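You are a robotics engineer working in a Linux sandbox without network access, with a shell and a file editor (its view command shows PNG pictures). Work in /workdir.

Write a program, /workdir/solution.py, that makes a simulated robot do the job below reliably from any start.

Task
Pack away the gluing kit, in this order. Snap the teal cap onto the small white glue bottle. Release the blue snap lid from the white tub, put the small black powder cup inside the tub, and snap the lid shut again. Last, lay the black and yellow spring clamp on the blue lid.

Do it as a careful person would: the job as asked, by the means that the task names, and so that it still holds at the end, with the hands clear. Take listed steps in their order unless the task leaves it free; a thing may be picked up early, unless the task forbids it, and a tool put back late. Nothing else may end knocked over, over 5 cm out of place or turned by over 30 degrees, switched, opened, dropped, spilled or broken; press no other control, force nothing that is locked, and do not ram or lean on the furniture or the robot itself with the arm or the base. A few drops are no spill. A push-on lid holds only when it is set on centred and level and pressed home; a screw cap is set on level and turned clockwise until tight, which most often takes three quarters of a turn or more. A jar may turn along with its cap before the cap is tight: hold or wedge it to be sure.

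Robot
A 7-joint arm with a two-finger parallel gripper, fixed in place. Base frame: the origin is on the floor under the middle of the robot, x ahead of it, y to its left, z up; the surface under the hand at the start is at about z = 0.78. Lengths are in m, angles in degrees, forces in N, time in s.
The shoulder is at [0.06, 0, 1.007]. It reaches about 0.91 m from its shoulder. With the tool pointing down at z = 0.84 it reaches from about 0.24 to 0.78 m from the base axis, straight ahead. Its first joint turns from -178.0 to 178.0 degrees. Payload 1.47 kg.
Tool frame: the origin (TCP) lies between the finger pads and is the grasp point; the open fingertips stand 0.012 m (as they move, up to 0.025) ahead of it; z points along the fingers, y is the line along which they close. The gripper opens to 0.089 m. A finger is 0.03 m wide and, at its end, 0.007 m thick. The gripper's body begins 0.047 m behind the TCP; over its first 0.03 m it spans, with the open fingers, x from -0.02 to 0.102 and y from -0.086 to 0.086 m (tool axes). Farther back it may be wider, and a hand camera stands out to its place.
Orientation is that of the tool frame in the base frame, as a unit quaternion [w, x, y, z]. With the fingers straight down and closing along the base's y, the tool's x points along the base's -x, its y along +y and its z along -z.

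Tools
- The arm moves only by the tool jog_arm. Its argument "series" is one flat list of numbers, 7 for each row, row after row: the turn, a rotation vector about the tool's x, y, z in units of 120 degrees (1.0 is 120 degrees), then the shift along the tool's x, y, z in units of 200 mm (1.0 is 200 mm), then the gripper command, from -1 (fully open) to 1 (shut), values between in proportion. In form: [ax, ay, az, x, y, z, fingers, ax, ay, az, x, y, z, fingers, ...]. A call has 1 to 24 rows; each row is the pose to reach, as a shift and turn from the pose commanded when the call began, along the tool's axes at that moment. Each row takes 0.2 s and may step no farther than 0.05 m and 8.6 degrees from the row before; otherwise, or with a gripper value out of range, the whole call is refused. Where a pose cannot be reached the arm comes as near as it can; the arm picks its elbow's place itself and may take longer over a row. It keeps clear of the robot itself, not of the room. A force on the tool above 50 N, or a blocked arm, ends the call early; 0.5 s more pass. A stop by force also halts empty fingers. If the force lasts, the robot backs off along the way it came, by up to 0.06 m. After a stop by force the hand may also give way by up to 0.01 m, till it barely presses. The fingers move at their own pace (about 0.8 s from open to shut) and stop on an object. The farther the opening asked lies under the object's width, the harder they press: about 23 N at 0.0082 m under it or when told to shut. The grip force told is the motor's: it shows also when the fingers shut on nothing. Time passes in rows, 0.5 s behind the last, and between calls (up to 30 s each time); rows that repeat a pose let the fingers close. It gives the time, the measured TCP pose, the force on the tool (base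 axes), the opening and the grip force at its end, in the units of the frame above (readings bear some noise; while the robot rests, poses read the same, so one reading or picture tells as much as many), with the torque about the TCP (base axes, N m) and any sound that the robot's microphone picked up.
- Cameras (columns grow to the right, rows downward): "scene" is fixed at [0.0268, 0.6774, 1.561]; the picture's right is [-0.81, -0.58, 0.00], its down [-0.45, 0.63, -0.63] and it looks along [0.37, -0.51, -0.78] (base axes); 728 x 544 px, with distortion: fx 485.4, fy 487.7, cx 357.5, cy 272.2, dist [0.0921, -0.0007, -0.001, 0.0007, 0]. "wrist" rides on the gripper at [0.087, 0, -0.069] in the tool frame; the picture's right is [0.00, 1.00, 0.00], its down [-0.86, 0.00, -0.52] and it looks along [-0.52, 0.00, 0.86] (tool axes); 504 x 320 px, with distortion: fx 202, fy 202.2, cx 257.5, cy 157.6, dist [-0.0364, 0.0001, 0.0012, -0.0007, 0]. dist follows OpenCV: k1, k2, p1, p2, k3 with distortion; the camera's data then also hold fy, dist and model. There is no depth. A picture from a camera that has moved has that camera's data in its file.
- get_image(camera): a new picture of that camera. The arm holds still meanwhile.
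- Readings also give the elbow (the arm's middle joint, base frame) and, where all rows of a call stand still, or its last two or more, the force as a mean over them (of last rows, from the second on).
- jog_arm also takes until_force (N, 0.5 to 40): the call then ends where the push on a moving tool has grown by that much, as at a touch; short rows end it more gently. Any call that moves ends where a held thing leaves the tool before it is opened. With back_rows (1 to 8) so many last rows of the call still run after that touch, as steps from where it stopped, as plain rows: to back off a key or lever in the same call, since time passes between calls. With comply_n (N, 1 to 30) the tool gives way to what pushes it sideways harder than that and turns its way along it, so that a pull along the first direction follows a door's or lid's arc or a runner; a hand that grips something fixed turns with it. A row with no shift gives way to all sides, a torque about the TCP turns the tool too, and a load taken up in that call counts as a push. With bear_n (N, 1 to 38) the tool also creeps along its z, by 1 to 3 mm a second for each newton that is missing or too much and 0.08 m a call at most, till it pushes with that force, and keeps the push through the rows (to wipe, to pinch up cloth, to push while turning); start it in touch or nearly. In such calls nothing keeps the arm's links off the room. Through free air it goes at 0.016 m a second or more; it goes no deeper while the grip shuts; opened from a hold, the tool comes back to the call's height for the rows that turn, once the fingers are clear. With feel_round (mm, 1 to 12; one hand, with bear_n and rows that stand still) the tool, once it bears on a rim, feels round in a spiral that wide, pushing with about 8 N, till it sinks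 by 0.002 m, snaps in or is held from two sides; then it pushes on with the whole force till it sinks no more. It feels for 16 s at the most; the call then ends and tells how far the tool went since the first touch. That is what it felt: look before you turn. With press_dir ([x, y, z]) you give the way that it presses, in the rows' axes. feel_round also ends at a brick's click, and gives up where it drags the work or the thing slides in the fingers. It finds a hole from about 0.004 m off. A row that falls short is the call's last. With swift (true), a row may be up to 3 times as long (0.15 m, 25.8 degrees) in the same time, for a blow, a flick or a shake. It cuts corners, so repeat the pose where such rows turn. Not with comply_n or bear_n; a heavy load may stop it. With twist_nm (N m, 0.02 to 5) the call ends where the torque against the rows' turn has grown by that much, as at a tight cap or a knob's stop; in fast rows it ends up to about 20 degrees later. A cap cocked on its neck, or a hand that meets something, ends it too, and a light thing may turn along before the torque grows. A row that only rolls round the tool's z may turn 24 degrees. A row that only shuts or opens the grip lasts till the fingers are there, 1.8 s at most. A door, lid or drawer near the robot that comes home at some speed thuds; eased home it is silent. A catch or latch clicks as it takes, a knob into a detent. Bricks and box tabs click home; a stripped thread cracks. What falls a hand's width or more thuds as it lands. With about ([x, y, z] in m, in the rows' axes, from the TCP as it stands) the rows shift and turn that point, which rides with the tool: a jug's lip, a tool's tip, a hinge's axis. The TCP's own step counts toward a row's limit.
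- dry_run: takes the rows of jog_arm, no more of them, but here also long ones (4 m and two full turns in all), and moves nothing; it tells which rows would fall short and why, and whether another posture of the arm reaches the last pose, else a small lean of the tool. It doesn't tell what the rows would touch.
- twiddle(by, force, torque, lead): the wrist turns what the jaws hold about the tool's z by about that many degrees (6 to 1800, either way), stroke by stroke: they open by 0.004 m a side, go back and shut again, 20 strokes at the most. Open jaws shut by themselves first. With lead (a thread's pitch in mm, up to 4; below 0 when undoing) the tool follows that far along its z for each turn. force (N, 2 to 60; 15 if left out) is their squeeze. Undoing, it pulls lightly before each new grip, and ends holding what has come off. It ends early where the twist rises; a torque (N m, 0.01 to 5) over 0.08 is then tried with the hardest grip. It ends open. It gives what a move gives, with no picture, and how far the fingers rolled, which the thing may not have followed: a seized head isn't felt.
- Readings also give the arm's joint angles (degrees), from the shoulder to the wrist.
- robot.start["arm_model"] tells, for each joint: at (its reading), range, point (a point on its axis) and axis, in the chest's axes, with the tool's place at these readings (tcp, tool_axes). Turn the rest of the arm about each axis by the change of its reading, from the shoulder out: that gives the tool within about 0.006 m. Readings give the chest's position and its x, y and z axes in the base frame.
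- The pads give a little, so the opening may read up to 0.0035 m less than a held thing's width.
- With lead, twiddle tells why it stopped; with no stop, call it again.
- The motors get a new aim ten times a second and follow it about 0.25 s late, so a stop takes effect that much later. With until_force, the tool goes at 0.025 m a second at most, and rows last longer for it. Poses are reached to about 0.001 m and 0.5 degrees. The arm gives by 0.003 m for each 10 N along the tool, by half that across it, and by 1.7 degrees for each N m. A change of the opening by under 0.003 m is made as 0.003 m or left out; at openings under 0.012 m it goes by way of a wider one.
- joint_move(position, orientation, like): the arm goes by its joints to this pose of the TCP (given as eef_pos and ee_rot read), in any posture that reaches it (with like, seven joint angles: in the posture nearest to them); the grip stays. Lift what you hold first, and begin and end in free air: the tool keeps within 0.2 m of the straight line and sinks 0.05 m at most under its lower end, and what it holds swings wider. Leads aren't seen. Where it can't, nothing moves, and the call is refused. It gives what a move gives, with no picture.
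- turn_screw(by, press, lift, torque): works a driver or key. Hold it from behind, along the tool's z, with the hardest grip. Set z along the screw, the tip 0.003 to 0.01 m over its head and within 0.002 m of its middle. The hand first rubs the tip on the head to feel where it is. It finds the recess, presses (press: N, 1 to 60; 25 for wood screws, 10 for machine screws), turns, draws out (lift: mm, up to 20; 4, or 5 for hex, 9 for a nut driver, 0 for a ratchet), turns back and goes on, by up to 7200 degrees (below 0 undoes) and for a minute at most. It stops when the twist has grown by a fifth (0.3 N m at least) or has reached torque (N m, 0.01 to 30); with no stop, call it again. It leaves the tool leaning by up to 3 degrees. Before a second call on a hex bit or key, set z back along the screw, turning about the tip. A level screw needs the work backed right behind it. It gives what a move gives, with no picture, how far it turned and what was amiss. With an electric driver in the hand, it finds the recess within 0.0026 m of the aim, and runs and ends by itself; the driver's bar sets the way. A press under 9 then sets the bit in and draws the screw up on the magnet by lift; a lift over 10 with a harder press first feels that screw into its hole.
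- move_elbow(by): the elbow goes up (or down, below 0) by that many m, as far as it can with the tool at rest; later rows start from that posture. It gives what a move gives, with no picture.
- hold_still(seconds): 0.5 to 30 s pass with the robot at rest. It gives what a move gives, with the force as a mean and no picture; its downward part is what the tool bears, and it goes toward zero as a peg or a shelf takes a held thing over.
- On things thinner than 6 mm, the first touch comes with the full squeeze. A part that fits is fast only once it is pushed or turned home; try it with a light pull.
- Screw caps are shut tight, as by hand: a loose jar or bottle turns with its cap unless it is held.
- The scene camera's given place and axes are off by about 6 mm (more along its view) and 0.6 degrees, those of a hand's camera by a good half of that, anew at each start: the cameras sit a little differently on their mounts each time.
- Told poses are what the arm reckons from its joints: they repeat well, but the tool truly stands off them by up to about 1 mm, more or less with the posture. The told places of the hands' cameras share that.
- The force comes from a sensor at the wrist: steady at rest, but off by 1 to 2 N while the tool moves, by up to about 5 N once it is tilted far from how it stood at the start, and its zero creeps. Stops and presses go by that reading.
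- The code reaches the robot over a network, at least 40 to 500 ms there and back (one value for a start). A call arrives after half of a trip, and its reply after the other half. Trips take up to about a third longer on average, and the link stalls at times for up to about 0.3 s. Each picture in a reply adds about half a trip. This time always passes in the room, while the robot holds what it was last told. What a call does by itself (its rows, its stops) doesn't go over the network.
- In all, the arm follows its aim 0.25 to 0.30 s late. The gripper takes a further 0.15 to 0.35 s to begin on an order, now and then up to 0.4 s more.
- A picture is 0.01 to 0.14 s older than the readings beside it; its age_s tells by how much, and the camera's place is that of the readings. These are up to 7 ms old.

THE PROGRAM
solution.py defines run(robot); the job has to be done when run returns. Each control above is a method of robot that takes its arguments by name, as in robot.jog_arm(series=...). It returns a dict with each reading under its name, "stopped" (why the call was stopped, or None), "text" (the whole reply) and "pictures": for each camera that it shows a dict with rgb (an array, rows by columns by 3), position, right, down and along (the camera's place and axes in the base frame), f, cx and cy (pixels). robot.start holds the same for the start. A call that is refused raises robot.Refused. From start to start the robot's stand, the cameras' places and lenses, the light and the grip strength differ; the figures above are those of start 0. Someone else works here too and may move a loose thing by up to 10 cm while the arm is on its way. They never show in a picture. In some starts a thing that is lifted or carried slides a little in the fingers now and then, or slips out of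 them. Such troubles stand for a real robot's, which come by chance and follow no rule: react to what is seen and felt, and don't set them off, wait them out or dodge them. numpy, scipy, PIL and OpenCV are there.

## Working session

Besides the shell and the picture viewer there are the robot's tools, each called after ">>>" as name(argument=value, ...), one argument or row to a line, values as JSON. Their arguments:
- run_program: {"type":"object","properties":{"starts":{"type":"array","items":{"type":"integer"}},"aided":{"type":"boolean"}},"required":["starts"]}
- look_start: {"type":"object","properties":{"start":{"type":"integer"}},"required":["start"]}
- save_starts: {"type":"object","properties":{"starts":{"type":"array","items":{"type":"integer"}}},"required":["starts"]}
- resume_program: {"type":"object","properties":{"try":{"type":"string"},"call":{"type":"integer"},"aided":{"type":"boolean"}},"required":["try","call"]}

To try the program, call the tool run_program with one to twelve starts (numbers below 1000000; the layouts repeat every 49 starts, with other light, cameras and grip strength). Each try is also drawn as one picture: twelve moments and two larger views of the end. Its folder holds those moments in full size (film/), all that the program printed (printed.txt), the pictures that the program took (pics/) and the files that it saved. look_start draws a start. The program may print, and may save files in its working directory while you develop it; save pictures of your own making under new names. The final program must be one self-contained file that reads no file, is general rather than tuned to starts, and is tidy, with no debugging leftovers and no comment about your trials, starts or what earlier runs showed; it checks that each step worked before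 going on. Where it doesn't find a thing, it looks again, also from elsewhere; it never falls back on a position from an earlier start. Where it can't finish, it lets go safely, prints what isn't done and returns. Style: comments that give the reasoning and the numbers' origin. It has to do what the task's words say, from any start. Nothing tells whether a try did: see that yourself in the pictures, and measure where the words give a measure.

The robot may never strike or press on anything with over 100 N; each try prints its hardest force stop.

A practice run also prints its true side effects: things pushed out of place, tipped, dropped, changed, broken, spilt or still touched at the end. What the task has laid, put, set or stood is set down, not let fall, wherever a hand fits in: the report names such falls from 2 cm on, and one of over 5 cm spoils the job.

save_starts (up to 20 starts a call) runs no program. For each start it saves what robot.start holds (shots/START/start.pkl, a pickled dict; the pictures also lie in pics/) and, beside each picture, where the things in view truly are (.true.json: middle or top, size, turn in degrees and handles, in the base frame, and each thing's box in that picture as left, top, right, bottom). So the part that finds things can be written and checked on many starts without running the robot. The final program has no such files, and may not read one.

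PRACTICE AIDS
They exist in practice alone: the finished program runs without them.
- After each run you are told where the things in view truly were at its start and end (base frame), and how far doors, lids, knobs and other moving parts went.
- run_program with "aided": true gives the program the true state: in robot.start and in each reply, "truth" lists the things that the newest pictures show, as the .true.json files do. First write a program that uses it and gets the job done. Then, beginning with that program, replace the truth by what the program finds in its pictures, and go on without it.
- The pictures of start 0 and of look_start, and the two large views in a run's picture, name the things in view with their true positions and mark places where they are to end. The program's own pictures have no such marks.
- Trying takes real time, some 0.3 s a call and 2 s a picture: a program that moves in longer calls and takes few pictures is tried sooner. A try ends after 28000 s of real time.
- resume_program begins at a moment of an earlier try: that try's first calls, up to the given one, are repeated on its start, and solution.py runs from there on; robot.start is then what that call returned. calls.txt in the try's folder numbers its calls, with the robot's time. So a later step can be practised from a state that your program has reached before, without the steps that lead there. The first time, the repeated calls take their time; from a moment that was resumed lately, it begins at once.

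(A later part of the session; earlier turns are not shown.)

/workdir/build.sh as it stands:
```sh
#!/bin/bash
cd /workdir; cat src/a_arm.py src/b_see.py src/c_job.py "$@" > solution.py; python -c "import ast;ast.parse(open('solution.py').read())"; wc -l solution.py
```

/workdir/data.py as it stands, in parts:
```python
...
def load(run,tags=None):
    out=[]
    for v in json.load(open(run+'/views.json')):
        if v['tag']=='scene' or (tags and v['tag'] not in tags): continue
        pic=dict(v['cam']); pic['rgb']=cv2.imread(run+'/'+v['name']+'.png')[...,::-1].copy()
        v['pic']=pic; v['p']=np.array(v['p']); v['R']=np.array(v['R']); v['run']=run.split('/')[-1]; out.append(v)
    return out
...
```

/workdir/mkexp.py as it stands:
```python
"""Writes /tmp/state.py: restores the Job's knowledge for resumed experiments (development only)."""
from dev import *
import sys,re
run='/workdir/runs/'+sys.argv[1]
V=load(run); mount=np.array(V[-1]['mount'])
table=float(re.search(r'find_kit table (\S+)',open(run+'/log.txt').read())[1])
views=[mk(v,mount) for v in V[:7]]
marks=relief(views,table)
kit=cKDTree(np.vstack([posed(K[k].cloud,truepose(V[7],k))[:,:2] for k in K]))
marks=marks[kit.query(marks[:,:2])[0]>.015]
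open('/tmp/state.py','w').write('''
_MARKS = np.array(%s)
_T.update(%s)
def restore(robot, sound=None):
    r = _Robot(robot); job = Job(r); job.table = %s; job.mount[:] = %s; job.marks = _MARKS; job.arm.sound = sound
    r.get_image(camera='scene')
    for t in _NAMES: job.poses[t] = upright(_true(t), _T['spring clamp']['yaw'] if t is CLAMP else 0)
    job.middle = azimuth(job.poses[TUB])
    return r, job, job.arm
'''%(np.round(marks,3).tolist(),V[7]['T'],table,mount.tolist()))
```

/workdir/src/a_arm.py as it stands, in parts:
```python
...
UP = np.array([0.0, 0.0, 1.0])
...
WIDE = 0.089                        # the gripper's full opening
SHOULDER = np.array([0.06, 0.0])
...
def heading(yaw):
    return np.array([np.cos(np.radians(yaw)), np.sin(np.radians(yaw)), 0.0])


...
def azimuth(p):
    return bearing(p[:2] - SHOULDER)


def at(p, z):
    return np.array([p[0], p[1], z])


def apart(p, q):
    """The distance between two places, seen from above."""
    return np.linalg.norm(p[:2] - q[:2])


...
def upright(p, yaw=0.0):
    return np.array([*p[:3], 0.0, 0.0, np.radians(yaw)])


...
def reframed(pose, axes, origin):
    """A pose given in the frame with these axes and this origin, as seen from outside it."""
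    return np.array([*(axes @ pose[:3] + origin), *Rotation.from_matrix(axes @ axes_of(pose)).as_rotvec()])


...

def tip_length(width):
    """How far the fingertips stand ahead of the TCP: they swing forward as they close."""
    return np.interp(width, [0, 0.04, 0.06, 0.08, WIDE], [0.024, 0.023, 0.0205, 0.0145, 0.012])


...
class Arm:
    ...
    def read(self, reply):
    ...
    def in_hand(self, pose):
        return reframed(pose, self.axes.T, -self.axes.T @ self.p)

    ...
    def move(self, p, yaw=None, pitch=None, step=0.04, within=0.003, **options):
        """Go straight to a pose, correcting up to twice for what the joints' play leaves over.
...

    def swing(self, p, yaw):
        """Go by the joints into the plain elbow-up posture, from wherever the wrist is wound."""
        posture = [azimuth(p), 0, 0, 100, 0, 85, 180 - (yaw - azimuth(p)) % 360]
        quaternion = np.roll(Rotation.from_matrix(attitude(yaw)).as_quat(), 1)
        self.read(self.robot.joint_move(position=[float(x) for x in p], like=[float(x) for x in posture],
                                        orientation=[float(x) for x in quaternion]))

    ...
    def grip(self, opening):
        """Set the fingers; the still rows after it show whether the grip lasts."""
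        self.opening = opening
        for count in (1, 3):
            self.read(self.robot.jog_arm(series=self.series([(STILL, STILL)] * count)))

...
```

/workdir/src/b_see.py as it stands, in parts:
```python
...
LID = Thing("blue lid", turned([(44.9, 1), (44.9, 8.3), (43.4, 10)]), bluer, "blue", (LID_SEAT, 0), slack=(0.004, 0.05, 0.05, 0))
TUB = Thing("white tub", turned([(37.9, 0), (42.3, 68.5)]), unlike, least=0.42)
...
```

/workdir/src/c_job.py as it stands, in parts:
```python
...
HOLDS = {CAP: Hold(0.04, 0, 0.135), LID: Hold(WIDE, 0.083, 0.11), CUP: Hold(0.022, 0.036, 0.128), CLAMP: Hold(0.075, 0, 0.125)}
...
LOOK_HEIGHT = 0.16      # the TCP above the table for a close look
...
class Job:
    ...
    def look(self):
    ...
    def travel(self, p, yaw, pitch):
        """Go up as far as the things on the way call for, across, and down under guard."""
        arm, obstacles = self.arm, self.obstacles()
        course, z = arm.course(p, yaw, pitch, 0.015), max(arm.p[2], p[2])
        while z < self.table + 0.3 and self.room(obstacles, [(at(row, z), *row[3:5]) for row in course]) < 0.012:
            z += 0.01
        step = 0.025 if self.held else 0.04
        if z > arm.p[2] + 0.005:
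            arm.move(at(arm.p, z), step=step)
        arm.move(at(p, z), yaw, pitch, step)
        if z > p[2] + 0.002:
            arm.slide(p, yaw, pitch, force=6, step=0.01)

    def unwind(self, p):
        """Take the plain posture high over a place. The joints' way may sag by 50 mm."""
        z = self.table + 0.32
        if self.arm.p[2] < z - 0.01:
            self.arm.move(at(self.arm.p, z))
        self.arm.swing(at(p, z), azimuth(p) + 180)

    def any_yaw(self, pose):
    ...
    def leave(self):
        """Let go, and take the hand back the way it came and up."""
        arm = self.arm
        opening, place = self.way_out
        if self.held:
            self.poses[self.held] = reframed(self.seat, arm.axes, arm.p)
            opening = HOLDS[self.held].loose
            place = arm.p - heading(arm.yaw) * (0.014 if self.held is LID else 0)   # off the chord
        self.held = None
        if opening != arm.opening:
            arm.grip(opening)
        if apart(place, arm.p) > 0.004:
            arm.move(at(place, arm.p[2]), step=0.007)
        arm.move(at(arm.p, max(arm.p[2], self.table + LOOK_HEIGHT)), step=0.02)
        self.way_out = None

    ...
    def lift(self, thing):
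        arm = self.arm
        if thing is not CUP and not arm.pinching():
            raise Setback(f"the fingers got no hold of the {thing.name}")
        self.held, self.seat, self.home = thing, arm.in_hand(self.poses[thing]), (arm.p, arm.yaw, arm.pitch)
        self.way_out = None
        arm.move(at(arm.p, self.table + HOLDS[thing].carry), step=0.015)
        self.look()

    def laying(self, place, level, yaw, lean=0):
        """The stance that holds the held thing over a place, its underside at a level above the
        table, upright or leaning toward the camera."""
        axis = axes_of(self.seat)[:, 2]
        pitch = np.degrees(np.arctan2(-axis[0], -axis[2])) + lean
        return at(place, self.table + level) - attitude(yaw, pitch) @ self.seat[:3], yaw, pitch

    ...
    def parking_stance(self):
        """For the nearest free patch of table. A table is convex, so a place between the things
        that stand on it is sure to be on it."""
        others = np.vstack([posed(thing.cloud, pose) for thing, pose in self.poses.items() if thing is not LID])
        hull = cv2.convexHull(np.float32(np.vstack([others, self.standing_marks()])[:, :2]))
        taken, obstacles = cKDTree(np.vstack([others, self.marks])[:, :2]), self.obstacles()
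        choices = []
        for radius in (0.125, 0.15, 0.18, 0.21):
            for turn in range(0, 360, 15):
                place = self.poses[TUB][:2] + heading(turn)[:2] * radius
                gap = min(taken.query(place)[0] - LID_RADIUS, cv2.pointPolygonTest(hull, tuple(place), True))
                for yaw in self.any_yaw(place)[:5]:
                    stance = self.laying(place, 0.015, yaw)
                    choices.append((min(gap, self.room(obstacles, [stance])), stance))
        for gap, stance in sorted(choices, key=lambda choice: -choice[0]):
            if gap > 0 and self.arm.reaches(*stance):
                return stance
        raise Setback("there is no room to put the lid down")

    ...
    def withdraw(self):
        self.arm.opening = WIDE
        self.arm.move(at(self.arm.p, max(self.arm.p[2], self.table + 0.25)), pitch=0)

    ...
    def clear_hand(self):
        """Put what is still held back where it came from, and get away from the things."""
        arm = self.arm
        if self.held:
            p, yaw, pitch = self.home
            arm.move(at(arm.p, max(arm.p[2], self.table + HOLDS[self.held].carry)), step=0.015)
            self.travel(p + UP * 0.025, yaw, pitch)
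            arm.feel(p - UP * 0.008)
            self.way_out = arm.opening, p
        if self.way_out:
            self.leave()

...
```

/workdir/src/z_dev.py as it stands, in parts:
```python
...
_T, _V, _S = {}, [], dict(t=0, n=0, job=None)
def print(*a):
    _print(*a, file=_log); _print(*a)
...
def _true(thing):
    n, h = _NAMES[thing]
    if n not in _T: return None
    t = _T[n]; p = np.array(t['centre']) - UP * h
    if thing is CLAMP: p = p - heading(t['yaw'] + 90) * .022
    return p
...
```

View /workdir/runs/046_start64/film.png

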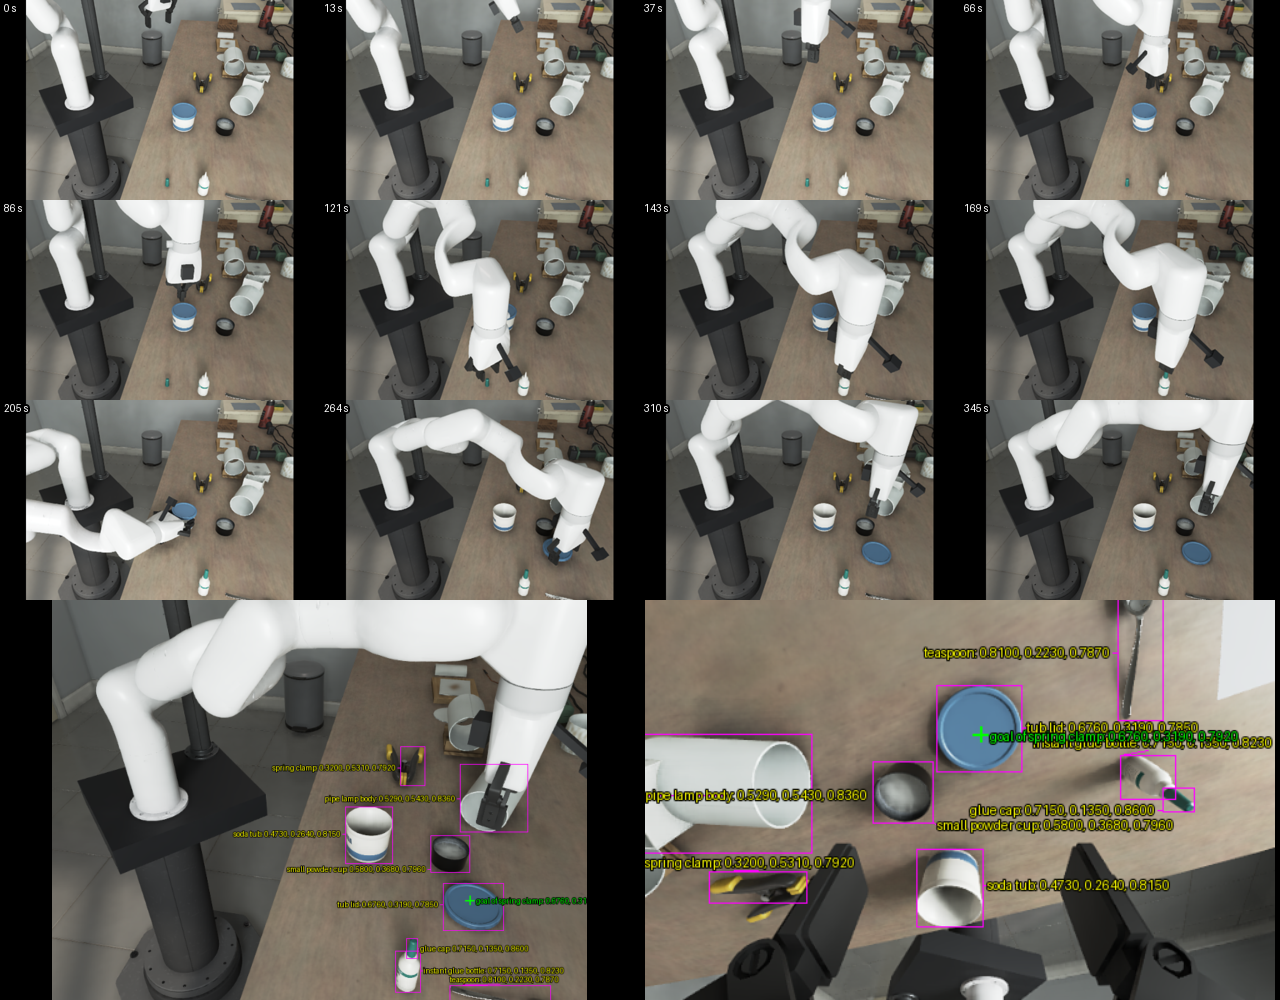

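```bash
cd /workdir && d=runs/046_start71; cut -c1-200 $d/log.txt | grep -n "" | sed -n '36,220p'; grep -h parking_stance runs/04[236]*/log.txt | sed 's/.*array(\[//' | awk -F, '{x=$1-0.06;y=$2; printf "%.3f %.3f r=%.3f\n",$1,$2,sqrt(x*x+y*y)}' | sort | tr '\n' ';'
```

```text
36: 215.2 #114 grip 0.089 -> w 0.0884 f 0.1
37: 220.6 #116 leave 
38: 226.1 #120   search blue lid v29 score 0.87 [0.404 0.194 0.845 0.009 0.009 0.   ]  0.7s
39: 232.1 #124   confirm blue lid edged 0.91 seen 1.00 rel 1.00 
40: 239.0 #127 approach blue lid  | p [0.4252 0.2032 0.0762] yaw 202(173) pitch 0.1 w 0.0884 f 0
41: 242.4 #129 grip 0.083 -> w 0.0884 f 15.0
42: 242.4 #130   depth 25.7 
43:Setback: the lid doesn't sit deep enough in the jaws
44: 245.8 #132 grip 0.089 -> w 0.0888 f 0.0
45: 249.4 #134 leave 
46: 253.0 #138   search blue lid v33 score 0.87 [0.402 0.193 0.844 0.012 0.017 0.   ]  0.7s
47: 258.9 #142   confirm blue lid edged 0.89 seen 1.00 rel 1.00 
48: 265.7 #145 approach blue lid  | p [0.4211 0.2052 0.0764] yaw 214(184) pitch -0.1 w 0.0888 f 0
49: 269.1 #147 grip 0.083 -> w 0.0880 f 16.3
50: 269.1 #148   depth 26.6 
51:Setback: the lid doesn't sit deep enough in the jaws
52: 272.5 #150 grip 0.089 -> w 0.0888 f 0.0
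53: 276.2 #152 leave 
54: 290.9 #159   search blue lid v37 score 0.87 [0.399 0.19  0.844 0.006 0.014 0.   ]  0.8s
55: 297.1 #163   confirm blue lid edged 0.91 seen 1.00 rel 1.00 
56: 304.1 #166 approach blue lid  | p [0.4194 0.2005 0.0762] yaw 208(178) pitch -0.3 w 0.0888 f 0
57: 307.4 #168 grip 0.083 -> w 0.0888 f 15.7
58: 307.4 #169   depth 24.3 
59: 309.6 #171 check_grip blue lid seat [-24.3   0.5  12.3] pitch -0.5 
60: 309.6 #172 parking_stance (array([0.35090671, 0.31597641, 0.80759597]), np.float64(230.0), np.float64(-0.49348786036611514))
61: 321.5 #176 touch the blue lid off 0.0 mm
62: 324.6 #178 grip 0.089 -> w 0.0888 f 0.1
63: 328.9 #180 leave 
64: 332.6 #184   search white tub v42 score 0.82 [0.398 0.189 0.78  0.    0.    0.   ]  0.3s
65: 332.6 #184 cup_in_tub False
66: 337.1 #188   search powder cup v44 score 0.78 [0.509 0.297 0.78  0.    0.    0.   ]  0.3s
67: 343.6 #192   confirm powder cup edged 0.72 seen 0.78 rel 0.93 
68: 349.0 #194 approach powder cup  | p [0.5094 0.297  0.0449] yaw 208(174) pitch -0.0 w 0.0224 f 0
69: 351.9 #196 grip 0.036 -> w 0.0360 f 0.0
70: 354.1 #198 check_grip powder cup seat [-0.5  0.1 44.7] pitch -0.1 
71: 357.5 #201 check_grip powder cup seat [-0.5  0.1 44.7] pitch -0.1 
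72: 357.5 #201   confirm white tub edged 0.73 seen 0.63 rel 0.88 
73: 363.5 #203 approach white tub  | p [0.3985 0.1894 0.0617] yaw 208(179) pitch -0.0 w 0.0360 f 0
74: 367.3 #205 touch the powder cup off -1.6 mm
75: 370.9 #207 grip 0.022 -> w 0.0216 f 0.0
76: 373.1 #208 leave 
77: 376.4 #212   search white tub v49 score 0.82 [0.398 0.189 0.78  0.    0.    0.   ]  0.3s
78: 376.4 #212 cup_in_tub True
79: 380.9 #216   search blue lid v51 score 0.83 [0.336 0.297 0.781 0.011 0.001 0.   ]  1.0s
80: 390.4 #220   confirm blue lid edged 0.72 seen 1.00 rel 1.00 
81: 397.1 #223 approach blue lid  | p [0.3339 0.3207 0.0148] yaw 275(226) pitch -0.0 w 0.0888 f 0
82: 400.9 #225 grip 0.083 -> w 0.0888 f 16.3
83: 400.9 #226   depth 23.2 
84: 403.8 #228 check_grip blue lid seat [-23.2   0.5  15.4] pitch -0.5 
85: 407.1 #230 SOUND ['stopped in row 9: the held thing left the tool; the commanded pose is now the measured one'] stopped in row 9: the held thing left the tool; the commanded pose is now the measured 
86: 407.1 #230   ! approach Slip('the held thing slipped out of the fingers') p [0.4115 0.2173 0.1109] yaw 216(184) pitch 6.4 w 0.0804 f 0
87:Setback: the held thing slipped out of the fingers
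88: 408.7 #231 leave 
89: 412.3 #235   search blue lid v56 score 0.66 [ 0.288  0.206  0.783  0.016 -0.025  0.   ]  0.8s
90: 417.1 #239   search blue lid v58 score 0.82 [ 0.288  0.207  0.782 -0.015  0.009  0.   ]  0.9s
91: 427.5 #243   confirm blue lid edged 0.65 seen 1.00 rel 0.91 
92: 434.2 #246 approach blue lid  | p [0.277  0.2268 0.0148] yaw 297(251) pitch 0.0 w 0.0888 f 0
93: 437.3 #248 grip 0.083 -> w 0.0888 f 15.9
94: 437.3 #249   depth 27.6 
95:Setback: the lid doesn't sit deep enough in the jaws
96: 441.2 #251 grip 0.089 -> w 0.0888 f 0.1
97: 445.5 #253 leave 
98: 461.2 #260   search blue lid v62 score 0.80 [ 0.289  0.206  0.782 -0.015  0.015  0.   ]  1.0s
99: 471.6 #264   confirm blue lid edged 0.52 seen 1.00 rel 0.71 
100: 479.3 #269   search blue lid v65 score 0.81 [ 0.288  0.205  0.782 -0.024  0.03   0.   ]  0.9s
101: 489.7 #273   confirm blue lid edged 0.52 seen 1.00 rel 0.71 
102: 497.2 #278   search blue lid v68 score 0.79 [ 0.289  0.205  0.782 -0.011  0.007  0.   ]  0.9s
103: 507.7 #282   confirm blue lid edged 0.83 seen 1.00 rel 1.00 
104: 515.9 #286 approach blue lid  | p [0.2745 0.2233 0.0144] yaw 309(263) pitch 0.3 w 0.0888 f 0
105: 519.0 #288 grip 0.083 -> w 0.0868 f 16.8
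106: 519.0 #289   depth 26.0 
107: 521.9 #291 check_grip blue lid seat [-25.9   0.   12.9] pitch 4.2 
108: 523.5 #292 SOUND ['stopped in row 3: the held thing left the tool; the commanded pose is now the measured one'] stopped in row 3: the held thing left the tool; the commanded pose is now the measured 
109: 523.5 #292   ! approach Slip('the held thing slipped out of the fingers') p [0.2744 0.2228 0.1344] yaw 310(264) pitch 0.2 w 0.0800 f 0
110:Setback: the held thing slipped out of the fingers
111: 524.9 #293 leave 
112: 530.2 #297   search blue lid v73 score 0.83 [0.311 0.156 0.783 0.033 0.007 0.   ]  0.9s
113: 535.2 #301   search blue lid v75 score 0.85 [ 0.311  0.156  0.782 -0.005  0.017  0.   ]  0.8s
114: 546.5 #305   confirm blue lid edged 0.83 seen 1.00 rel 0.97 
115: 553.5 #308 approach blue lid  | p [0.2907 0.1661 0.0144] yaw 332(296) pitch -0.1 w 0.0888 f 1
116: 556.9 #310 grip 0.083 -> w 0.0876 f 15.9
117: 556.9 #311   depth 28.6 
118:Setback: the lid doesn't sit deep enough in the jaws
119: 560.8 #313 grip 0.089 -> w 0.0888 f 0.0
120: 565.1 #315 leave 
121: 571.6 #319   search blue lid v79 score 0.85 [0.315 0.153 0.782 0.001 0.017 0.   ]  0.9s
122: 583.0 #323   confirm blue lid edged 0.89 seen 1.00 rel 1.00 
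123: 589.8 #326 approach blue lid  | p [0.2945 0.1619 0.0146] yaw 338(303) pitch 0.2 w 0.0888 f 0
124: 592.6 #328 grip 0.083 -> w 0.0884 f 15.4
125: 592.6 #329   depth 26.8 
126: 595.5 #331 check_grip blue lid seat [-26.9   0.   12.6] pitch 4.4 
127: 602.1 #334 check_grip blue lid seat [-26.9   0.   12.6] pitch 4.4 
128: 605.1 #336 check_grip blue lid seat [-26.9   0.   12.6] pitch 4.4 
129: 605.1 #336   search white tub v84 score 0.76 [0.398 0.189 0.78  0.    0.    0.   ]  0.3s
130: 612.2 #341 check_grip blue lid seat [-26.9   0.   12.6] pitch 4.4 
131: 612.2 #341   confirm white tub edged 0.85 seen 0.56 rel 1.00 
132: 625.2 #350   ! approach Setback('the hand met something on its way') p [0.4242 0.1991 0.0827] yaw 202(174) pitch 6.5 w 0.0868 f 15
133:Setback: the hand met something on its way
134: 641.4 #357 grip 0.089 -> w 0.0888 f 0.0
135: 645.5 #359 leave 
136: 661.8 #366   search blue lid v87 score 0.82 [0.325 0.149 0.782 0.012 0.012 0.   ]  0.7s
137: 673.2 #370   confirm blue lid edged 0.87 seen 1.00 rel 1.00 
138: 679.9 #373 approach blue lid  | p [0.3037 0.1571 0.0145] yaw 337(304) pitch 0.3 w 0.0888 f 0
139: 682.8 #375 grip 0.083 -> w 0.0888 f 16.3
140: 682.8 #376   depth 24.8 
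141: 685.7 #378 check_grip blue lid seat [-24.7  -0.1  12.9] pitch 5.1 
142: 692.4 #381 check_grip blue lid seat [-29.3   0.2  15.5] pitch 2.2 
143: 695.4 #383 check_grip blue lid seat [-29.3   0.2  15.5] pitch 2.2 
144: 695.4 #383   search white tub v92 score 0.79 [0.402 0.19  0.78  0.    0.    0.   ]  0.4s
145: 701.1 #387 check_grip blue lid seat [-29.3   0.2  15.5] pitch 2.2 
146: 701.1 #387   confirm white tub edged 0.85 seen 0.55 rel 0.99 
147: 711.3 #394   ! approach Setback('the hand met something on its way') p [0.429  0.2012 0.0833] yaw 202(174) pitch 6.5 w 0.0856 f 15
148:Setback: the hand met something on its way
149: 729.1 #402 grip 0.089 -> w 0.0888 f 0.1
150: 733.1 #404 leave 
151: 739.7 #408   search blue lid v95 score 0.84 [ 0.34   0.139  0.782  0.004 -0.001  0.   ]  1.0s
152: 750.9 #412   confirm blue lid edged 0.88 seen 1.00 rel 1.00 
153: 757.9 #415 approach blue lid  | p [0.3404 0.1159 0.0146] yaw 90(67) pitch 0.2 w 0.0888 f 0
154: 760.8 #417 grip 0.083 -> w 0.0880 f 14.9
155: 760.8 #418   depth 26.1 
156: 763.7 #420 check_grip blue lid seat [-26.    0.1  14.3] pitch 0.6 
157: 769.9 #423 check_grip blue lid seat [-26.    0.1  14.3] pitch 0.6 
158: 772.9 #425 check_grip blue lid seat [-26.    0.1  14.3] pitch 0.6 
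159: 772.9 #425   search white tub v100 score 0.79 [0.411 0.194 0.78  0.    0.    0.   ]  0.3s
160: 778.5 #429 check_grip blue lid seat [-26.    0.1  14.3] pitch 0.6 
161: 778.5 #429   confirm white tub edged 0.85 seen 0.52 rel 0.99 
162: 783.2 #432 SOUND ['stopped in row 1: the held thing left the tool; the commanded pose is now the measured one'] stopped in row 1: the held thing left the tool; the commanded pose is now the measured 
163: 783.2 #432   ! approach Slip('the held thing slipped out of the fingers') p [0.4386 0.2061 0.0834] yaw 202(174) pitch 8.5 w 0.0832 f 1
164:Setback: the held thing slipped out of the fingers
165: 785.0 #433 leave 
166: 788.4 #437   search blue lid v103 score 0.53 [ 0.362  0.12   0.783  0.022 -0.015  0.   ]  0.9s
167: 793.6 #441   search blue lid v105 score 0.83 [ 0.362  0.12   0.782 -0.006  0.018  0.   ]  0.9s
168: 804.7 #445   confirm blue lid edged 0.84 seen 1.00 rel 0.92 
169: 812.9 #449 approach blue lid  | p [0.3614 0.0965 0.0142] yaw 90(72) pitch -0.1 w 0.0888 f 0
170: 816.0 #451 grip 0.083 -> w 0.0852 f 16.3
171: 816.0 #452   depth 27.8 
172: 819.0 #454 check_grip blue lid seat [-27.8  -0.3  14.3] pitch 1.5 
173: 822.8 #456 SOUND ['stopped in row 6: the held thing left the tool; the commanded pose is now the measured one'] stopped in row 6: the held thing left the tool; the commanded pose is now the measured 
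174: 822.8 #456   ! approach Slip('the held thing slipped out of the fingers') p [0.3899 0.1053 0.1344] yaw 128(110) pitch -0.1 w 0.0828 f 0
175:Setback: the held thing slipped out of the fingers
176: 824.2 #457 leave 
177: 839.4 #464   search blue lid v110 score 0.84 [ 0.358  0.106  0.783  0.013 -0.001  0.   ]  0.8s
178: 844.0 #468   search blue lid v112 score 0.84 [ 0.358  0.106  0.782 -0.011  0.022  0.   ]  0.9s
179: 855.0 #472   confirm blue lid edged 0.89 seen 1.00 rel 0.99 
180: 862.1 #475 approach blue lid  | p [0.3579 0.0831 0.0147] yaw 90(74) pitch 0.2 w 0.0888 f 0
181: 864.9 #477 grip 0.083 -> w 0.0880 f 16.4
182: 864.9 #478   depth 25.7 
183: 867.9 #480 check_grip blue lid seat [-25.6   0.3  13.9] pitch 1.0 
184: 873.6 #482 SOUND ['stopped in row 16: the held thing left the tool; the commanded pose is now the measured one'] stopped in row 16: the held thing left the tool; the commanded pose is now the measure
185: 873.6 #482   ! approach Slip('the held thing slipped out of the fingers') p [0.4475 0.1223 0.1353] yaw 205(187) pitch 0.2 w 0.0780 f 0
186:Setback: the held thing slipped out of the fingers
187: 875.0 #483 leave 
188: 878.4 #487   search blue lid v117 score 0.84 [0.355 0.101 0.783 0.01  0.001 0.   ]  0.8s
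189: 883.1 #491   search blue lid v119 score 0.86 [ 0.354  0.101  0.783 -0.006  0.012  0.   ]  0.8s
190: 893.5 #495   confirm blue lid edged 0.90 seen 1.00 rel 1.00 
191: 900.6 #498 approach blue lid  | p [0.3623 0.079  0.0145] yaw 113(98) pitch 0.3 w 0.0888 f 0
192: 903.9 #500 grip 0.083 -> w 0.0856 f 17.1
193: 903.9 #501   depth 28.6 
194: 906.9 #503 check_grip blue lid seat [-28.6   0.6  14.1] pitch 0.4 
195: 912.5 #506 check_grip blue lid seat [-28.6   0.6  14.1] pitch 0.4 
196: 915.4 #508 check_grip blue lid seat [-28.6   0.6  14.1] pitch 0.4 
197: 915.4 #508   search white tub v124 score 0.81 [0.413 0.199 0.78  0.    0.    0.   ]  0.3s
198: 921.1 #512 check_grip blue lid seat [-28.6   0.6  14.1] pitch 0.4 
199: 921.1 #512   confirm white tub edged 0.86 seen 0.53 rel 1.00 
200: 934.4 #521 approach white tub  | p [0.4367 0.2087 0.0826] yaw 202(173) pitch 0.8 w 0.0844 f 16
201: 937.0 #523   ! touch Setback('the blue lid is not at the height it should be') p [0.4371 0.209  0.0825] yaw 202(173) pitch 0.8 w 0.0844 f 18
202:Setback: the blue lid is not at the height it should be
203: 938.5 #524 SOUND ['stopped in row 3: the held thing left the tool; the commanded pose is now the measured one'] stopped in row 3: the held thing left the tool; the commanded pose is now the measured 
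204:Setback: the held thing slipped out of the fingers
205: 940.1 #525 leave 
206:Not done: snap the lid shut; lay the clamp on the lid
207: 941.7 #526 END cpu 54 pictures 126
0.314 0.375 r=0.453;0.345 0.318 r=0.427;0.348 0.323 r=0.432;0.348 0.324 r=0.434;0.349 0.324 r=0.434;0.350 0.322 r=0.434;0.350 0.323 r=0.434;0.351 0.316 r=0.429;0.361 0.383 r=0.487;0.363 0.382 r=0.487;0.365 0.380 r=0.487;0.384 0.286 r=0.433;0.384 0.358 r=0.483;0.385 0.288 r=0.434;0.386 0.290 r=0.436;0.387 0.286 r=0.434;0.387 0.287 r=0.435;0.388 0.286 r=0.435;0.525 0.277 r=0.541;0.535 0.212 r=0.520;0.538 0.238 r=0.534;0.541 0.182 r=0.515;0.546 0.258 r=0.551;0.552 0.254 r=0.554;0.568 0.175 r=0.537;0.575 0.260 r=0.577;0.577 0.215 r=0.560;0.595 0.202 r=0.572;0.598 0.277 r=0.606;0.627 0.324 r=0.653;0.627 0.328 r=0.655;0.644 0.266 r=0.642;0.663 0.292 r=0.670;0.664 0.292 r=0.671;0.666 0.240 r=0.652;0.700 0.319 r=0.715;
```

View /workdir/runs/046_start71/film.png

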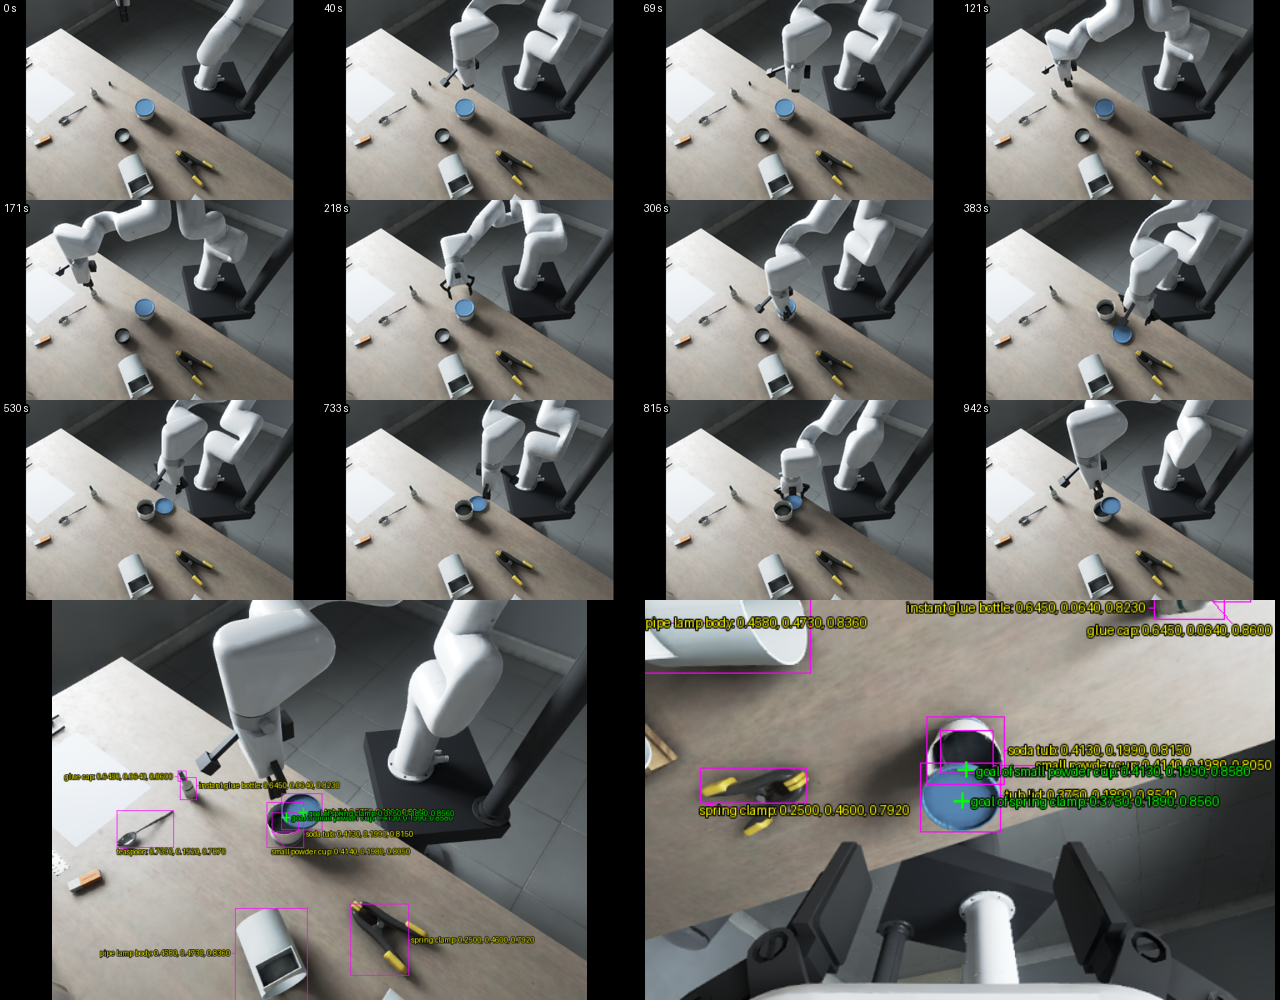

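```bash
cd /workdir && cat mont.py; python - <<'EOF'
import cv2,numpy as np
d='runs/046_start71/'
ims=[cv2.imread(d+'v%03d.png'%i) for i in (51,52,53,54,57,58,59,60,70,71,125,124)]
for im,i in zip(ims,(51,52,53,54,57,58,59,60,70,71,125,124)): cv2.putText(im,str(i),(5,20),0,.7,(0,255,255),2)
cv2.imwrite('/tmp/m.png',np.vstack([np.hstack(ims[i:i+3]) for i in range(0,12,3)]))
EOF
```

```text
import sys,cv2,numpy as np
# mont.py out cols scale files...
out,cols,sc=sys.argv[1],int(sys.argv[2]),float(sys.argv[3])
ims=[cv2.imread(f) for f in sys.argv[4:]]
ims=[cv2.resize(i,None,fx=sc,fy=sc,interpolation=cv2.INTER_CUBIC) for i in ims]
for i,f in zip(ims,sys.argv[4:]): cv2.putText(i,'/'.join(f.split('/')[-2:]),(4,14),0,.45,(0,255,255),1)
h=max(i.shape[0] for i in ims); w=max(i.shape[1] for i in ims)
rows=-(-len(ims)//cols); M=np.zeros((rows*h,cols*w,3),np.uint8)
for k,i in enumerate(ims): M[k//cols*h:k//cols*h+i.shape[0],k%cols*w:k%cols*w+i.shape[1]]=i
cv2.imwrite(out,M)
```

View /tmp/m.png

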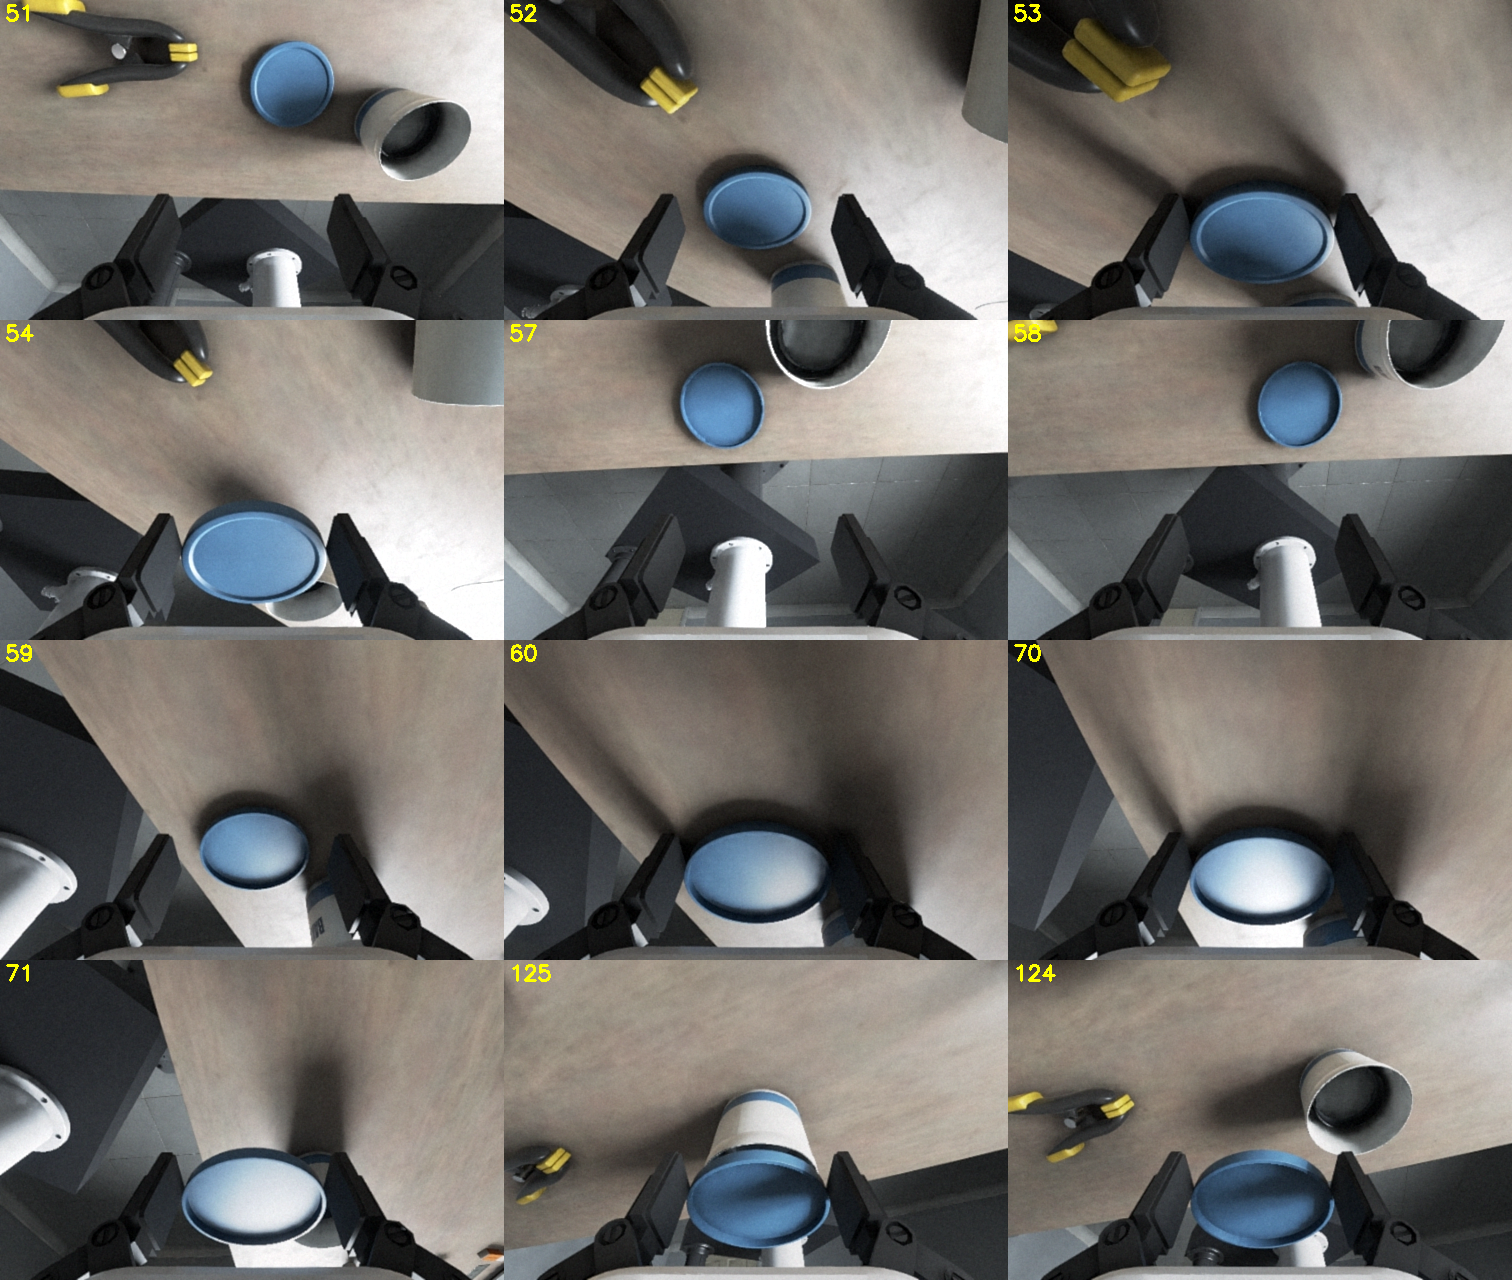

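```bash
cd /workdir && ls runs | grep -E '^04[23]' | tr '\n' ' '; echo; d=runs/043_start31; grep -nE "approach|check_grip|parking|touch|Setback" $d/log.txt | cut -c1-170; grep -h "joint angles\|chest" -r start0 2>/dev/null | head; python - <<'EOF'
import pickle,glob
for f in sorted(glob.glob('shots/*/start.pkl'))[:60:6]:
    s=pickle.load(open(f,'rb')); print(f,[ (k,s[k]) for k in s if 'chest' in k and 'axes' not in k], s['eef_pos'])
print(s.keys()); print(s['arm_model'])
EOF
```

```text
042_start10 042_start11 042_start13 042_start20 042_start21 042_start22 042_start23 042_start24 042_start25 042_start26 042_start27 042_start7 043_start28 043_start29 043_start30 043_start31 043_start32 043_start33 043_start34 043_start35 043_start36 043_start37 043_start38 043_start39 
5:  40.3 #26 approach blue lid err [-2.7  1.3 -4.5] tilt 0 | p [0.4352 0.228  0.1293] yaw 202(171) pitch 0.0 w 0.0000 f 19
6:  45.7 #28 touch the top of the blue lid off 0.2 mm
16:  99.6 #56 approach teal cap err [ 1.2 -1.6  0.2] tilt 0 | p [0.6089 0.0282 0.0378] yaw 180(177) pitch 0.3 w 0.0400 f 0
18: 104.5 #60 check_grip teal cap seat [ 0.5  0.7 38. ] pitch 0.3 err [ 0.6 -1.3  0.1] tilt 0
19: 107.8 #64 check_grip teal cap seat [ 0.5  0.7 38. ] pitch 0.3 err [ 1.3 -2.1  0.7] tilt 0
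21: 110.9 #66 approach glue bottle err [ 0.8 -0.9  0.2] tilt 0 | p [0.6797 0.0988 0.1132] yaw 180(171) pitch 0.6 w 0.0136 f 24
22: 114.1 #68 touch the teal cap off 0.6 mm
27: 126.1 #80 approach teal cap err [ 1.  -0.9  0.2] tilt 0 | p [0.6804 0.0995 0.1352] yaw 180(170) pitch 0.1 w 0.0000 f 20
28: 130.2 #82 touch the top of the teal cap off -0.4 mm
33: 161.4 #99 approach blue lid err [ 1.5 -1.1  0.1] tilt 0 | p [0.4421 0.2129 0.0435] yaw 281(251) pitch -77.9 w 0.0883 f 0
40: 200.7 #123 approach blue lid err [ 0.7 -0.3 -1.1] tilt 0 | p [0.4618 0.2366 0.0758] yaw 202(172) pitch 0.0 w 0.0887 f 0
43: 204.7 #128 check_grip blue lid seat [-23.2   1.   12.4] pitch -0.5 err [ 0.8 -1.3 -0.1] tilt 0
44: 204.7 #129 parking_stance (array([0.3648768 , 0.37976404, 0.80776132]), np.float64(270.0), np.float64(-0.45201194419417545))
45: 216.0 #133 touch the blue lid off 0.0 mm
52: 239.8 #151 approach powder cup err [ 1.3 -1.1  0.2] tilt 0 | p [0.5453 0.3321 0.045 ] yaw 225(190) pitch 0.1 w 0.0223 f 0
54: 244.4 #155 check_grip powder cup seat [-0.1  0.4 44.9] pitch 0.1 err [ 1.5 -1.1 -0.6] tilt 1
55: 247.8 #159 check_grip powder cup seat [-0.1  0.4 44.9] pitch 0.1 err [ 0.1 -1.  -0.7] tilt 1
57: 253.4 #161 approach white tub err [ 1.6 -1.   0.2] tilt 0 | p [0.4409 0.2269 0.062 ] yaw 202(171) pitch 0.2 w 0.0360 f 0
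58: 256.9 #163 touch the powder cup off -1.9 mm
65: 282.9 #181 approach blue lid err [ 1.2  0.9 -0.9] tilt 0 | p [0.3571 0.3768 0.0138] yaw 292(241) pitch -0.4 w 0.0887 f 0
68: 287.9 #186 check_grip blue lid seat [-23.7   0.1  15. ] pitch -0.9 err [ 0.7 -0.7 -0.9] tilt 0
69: 293.2 #190 check_grip blue lid seat [-23.7   0.1  15. ] pitch -0.9 err [-0.7 -0.5 -0.2] tilt 8
71: 298.8 #194 approach white tub err [4.4 1.  0.2] tilt 0 | p [0.4572 0.2339 0.0818] yaw 202(172) pitch -1.2 w 0.0887 f 17
72: 301.5 #196 touch the blue lid off -0.5 mm
77: 317.7 #210 approach blue lid err [ 1.2 -0.4  0. ] tilt 0 | p [0.4375 0.2247 0.1138] yaw 202(172) pitch -0.2 w 0.0000 f 19
78: 321.6 #212 touch the top of the blue lid off -0.1 mm
83: 351.9 #231 approach spring clamp err [0.7 0.6 0.2] tilt 2 | p [0.2845 0.4656 0.0261] yaw 315(251) pitch 0.0 w 0.0747 f 0
85: 357.4 #235 check_grip spring clamp seat [20.4  0.1 26.1] pitch -0.0 err [ 0.4  0.2 -0.1] tilt 2
86: 362.9 #239 check_grip spring clamp seat [20.4  0.1 26.1] pitch -0.0 err [ 0.3 -0.3 -0. ] tilt 1
88: 367.6 #243 approach blue lid err [ 1.2 -0.4  1. ] tilt 0 | p [0.418 0.217 0.113] yaw 202(171) pitch -0.1 w 0.0583 f 24
89: 371.3 #245 touch the spring clamp off -0.1 mm
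shots/0/start.pkl [('chest position', [-0.0001, 0.0002, 1.0071])] [0.353, 0.2634, 1.127]
shots/14/start.pkl [('chest position', [-0.0, 0.0002, 1.0068])] [0.386, -0.1342, 1.0849]
shots/2/start.pkl [('chest position', [-0.0001, 0.0001, 1.0068])] [0.1591, 0.3794, 1.0845]
shots/25/start.pkl [('chest position', [0.0001, 0.0001, 1.007])] [0.3449, 0.1275, 1.1526]
shots/30/start.pkl [('chest position', [0.0, -0.0002, 1.0071])] [0.33, 0.1541, 1.1584]
shots/36/start.pkl [('chest position', [0.0001, 0.0001, 1.007])] [0.4484, 0.2015, 1.0946]
shots/41/start.pkl [('chest position', [0.0001, 0.0001, 1.007])] [0.3961, 0.3413, 1.0828]
shots/47/start.pkl [('chest position', [0.0001, -0.0002, 1.0068])] [0.4375, -0.0865, 1.0741]
shots/52/start.pkl [('chest position', [0.0001, 0.0002, 1.007])] [0.1241, 0.3437, 1.1167]
shots/58/start.pkl [('chest position', [0.0001, 0.0, 1.0071])] [0.2682, 0.3283, 1.098]
dict_keys(['stopped', 'text', 'time_s', 'eef_pos', 'ee_rot', 'wrist_force', 'torque', 'grip_width', 'grasp_force', 'joint angles', 'elbow', 'chest position', 'chest axes', 'pictures', 'arm_model'])
{'at': [57.3, -17.08, 0.23, 112.91, 0.06, 84.17, -122.48], 'range': [[-175.0, 175.0], [-116.0, 118.0], [-175.0, 175.0], [-3.0, 181.0], [-175.0, 175.0], [-95.0, 178.0], [-175.0, 175.0]], 'point': [[0.06, 0.0, 0.0], [0.06, 0.0, 0.0], [0.0135, -0.0724, 0.2801], [0.0404, -0.0301, 0.2955], [0.2276, 0.264, 0.3378], [0.2276, 0.264, 0.3378], [0.2684, 0.3282, 0.2408]], 'axis': [[0.0, 0.0, 1.0], [-0.8416, 0.5402, 0.0], [-0.1587, -0.2472, 0.9559], [-0.8436, 0.5369, -0.0012], [0.5342, 0.8392, -0.1016], [-0.8436, 0.537, -0.0002], [0.0002, -0.0001, -1.0]], 'slides': [False, False, False, False, False, False, False], 'tcp': [0.2684, 0.3281, 0.091], 'tool_axes': [[-1.0, 0.0, -0.0002], [0.0, 1.0, -0.0001], [0.0002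, -0.0001, -1.0]]}
```

```bash
cd /workdir && python - <<'EOF'
a=open('src/a_arm.py').read()
a=a.replace('''def tip_length(width):''','''def drawn_in(p):
    """A place, brought toward the shoulder as far as the downward hand needs to reach it. The
    arm's two long links make 0.649 m and are level with the TCP at z = 0.76; the wrist adds
    0.076 m, of which 0.011 m is kept in hand."""
    reach = np.sqrt(0.649 ** 2 - (p[2] - 0.76) ** 2) + 0.065
    return p - heading(azimuth(p)) * max(0, apart(p, SHOULDER) - reach)


def tip_length(width):''')
a=a.replace('''    def swing(self, p, yaw):''','''    def rise(self, z, **options):
        if z > self.p[2] + 0.004:
            self.move(drawn_in(at(self.p, z)), **options)

    def swing(self, p, yaw):''')
open('src/a_arm.py','w').write(a)
c=open('src/c_job.py').read()
c=c.replace('''        if z > arm.p[2] + 0.005:
            arm.move(at(arm.p, z), step=step)
        arm.move(at(p, z), yaw, pitch, step)
''','''        arm.rise(z, step=step)
        arm.move(drawn_in(at(p, z)), yaw, pitch, step)
''')
c=c.replace('''        z = self.table + 0.32
        if self.arm.p[2] < z - 0.01:
            self.arm.move(at(self.arm.p, z))
        self.arm.swing(at(p, z), azimuth(p) + 180)
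''','''        self.arm.rise(self.table + 0.32)
        self.arm.swing(at(p, self.table + 0.32), azimuth(p) + 180)
''')
c=c.replace('''        arm.move(at(arm.p, max(arm.p[2], self.table + LOOK_HEIGHT)), step=0.02)
''','''        arm.rise(self.table + LOOK_HEIGHT, step=0.02)
''')
c=c.replace('''        arm.move(at(arm.p, self.table + HOLDS[thing].carry), step=0.015)
        self.look()''','''        arm.rise(self.table + HOLDS[thing].carry, step=0.015)
        self.look()''')
c=c.replace('''        self.arm.move(at(self.arm.p, max(self.arm.p[2], self.table + 0.25)), pitch=0)''','''        self.arm.rise(self.table + 0.25, pitch=0)''')
c=c.replace('''            arm.move(at(arm.p, max(arm.p[2], self.table + HOLDS[self.held].carry)), step=0.015)
''','''            arm.rise(self.table + HOLDS[self.held].carry, step=0.015)
''')
c=c.replace('''        """For the nearest free patch of table. A table is convex, so a place between the things
        that stand on it is sure to be on it."""''','''        """For the nearest free patch of table that the hand can come at from all sides. A table is
        convex, so a place between the things that stand on it is sure to be on it."""''')
c=c.replace('''cv2.pointPolygonTest(hull, tuple(place), True))
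''','''cv2.pointPolygonTest(hull, tuple(place), True),
                          0.65 - apart(place, SHOULDER))
''')
open('src/c_job.py','w').write(c)
EOF
python mkexp.py 043_start31; sed -n 183,188p runs/043_start31/calls.txt; sed -n 183,188p runs/043_start31/calls.log
cat > /tmp/exp_drop.py <<'EOF'

import os
def drop(robot, offset=None):
    rng = np.random.default_rng(int.from_bytes(os.urandom(4), 'little'))
    r, job, a = restore(robot, 'pop')
    a.opening = 0.083; job.held = LID
    job.seat = a.in_hand(upright(a.p + heading(a.yaw) * .0237 - UP * .015)); job.home = (at(a.p, job.table + .0145), a.yaw, 0)
    off = rng.uniform(.01, .085) if offset is None else offset; way = rng.uniform(20, 230); yaw = rng.uniform(180, 250)
    st = job.laying(job.poses[TUB][:3] + heading(way) * off, rng.uniform(.085, .097), yaw, rng.uniform(0, 7))
    a.move(*st, step=.025)
    print('DROP off %.0f way %.0f yaw %.0f' % (off * 1e3, way, yaw))
    job.poses[LID] = upright(at(reframed(job.seat, a.axes, a.p), job.table)); job.held = None
    a.grip(WIDE); a.move(a.p - heading(a.yaw) * .01 + UP * .002, step=.01); a.move(a.p + heading(a.yaw) * .01, step=.01)
    r.hold_still(seconds=2); r.get_image(camera='scene')
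    job.way_out = a.opening, a.p
    print('LID', _T['tub lid'], 'TUB', _T['soda tub'])
    return r, job, a
EOF
cat > /tmp/exp.py <<'EOF'
def run(robot):
    r, job, a = drop(robot)
    job.leave()
    for last, rise in ((job.poses[LID], 0), (job.poses[LID], .1), (_true(LID), 0)):
        last = at(last, job.table); yaw = azimuth(last) + 180
        for side in (-.04, .04):
            job.travel(last + UP * (.16 + rise) + heading(yaw) * .04 + heading(yaw + 90) * side, yaw, 0); job.look()
    print([t for t in r.get_image(camera='wrist')['truth'] if t['name'] == 'tub lid'])
EOF
./build.sh src/z_dev.py /tmp/state.py /tmp/exp_drop.py /tmp/exp.py
```

```text
183 285.4 s jog_arm
184 285.5 s get_image
185 287.9 s jog_arm
186 288.0 s get_image
187 288.2 s dry_run
188 291.7 s jog_arm
#183 285.4 jog_arm 3 {} [0.3569, 0.3771, 0.7943] F [0.0, -0.3, 0.7] w 0.0887 
#184 285.4 get_image 0 {} None F None w None 
#185 287.9 jog_arm 8 {} [0.3576, 0.3772, 0.8902] F [-0.1, 0.0, -0.2] w 0.0887 
#186 287.9 get_image 0 {} None F None w None 
#187 287.9 dry_run 4 {} None F None w None 
#188 291.7 jog_arm 14 {} [0.4671, 0.2385, 0.8899] F [0.2, -0.2, -0.2] w 0.0887 
1173 solution.py
```

>>> resume_program(
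  try="043_start31",
  call=186,
  aided=true,
)

```text
start 31: the program ran to its end; ended at 317 s after 24 calls; force stops 0; side effects: none; picture: runs/047_start31/film.png
truly, at the start (base frame, m): instant glue bottle middle [0.679, 0.099, 0.823], turned -45.0 degrees; soda tub middle [0.438, 0.226, 0.815], turned -45.0 degrees; small powder cup middle [0.544, 0.333, 0.796], turned -45.0 degrees; spring clamp middle [0.285, 0.495, 0.792], turned -45.0 degrees; tub lid middle [0.438, 0.226, 0.848], turned -45.0 degrees; pipe lamp body middle [0.494, 0.508, 0.836], turned -69.0 degrees
truly, at the end (base frame, m): 
truly, parts that move: test lamp switch turns from -12 (shut) to 12 (open) degrees: -12 at the start, -12 to -12 on the way, -12 at the end
DROP off 48 way 122 yaw 192
LID {'centre': [0.413, 0.27, 0.874], 'yaw': -77.0, 'tilt': 3} TUB {'centre': [0.439, 0.228, 0.815], 'yaw': -45.0, 'tilt': 0}
[]
```

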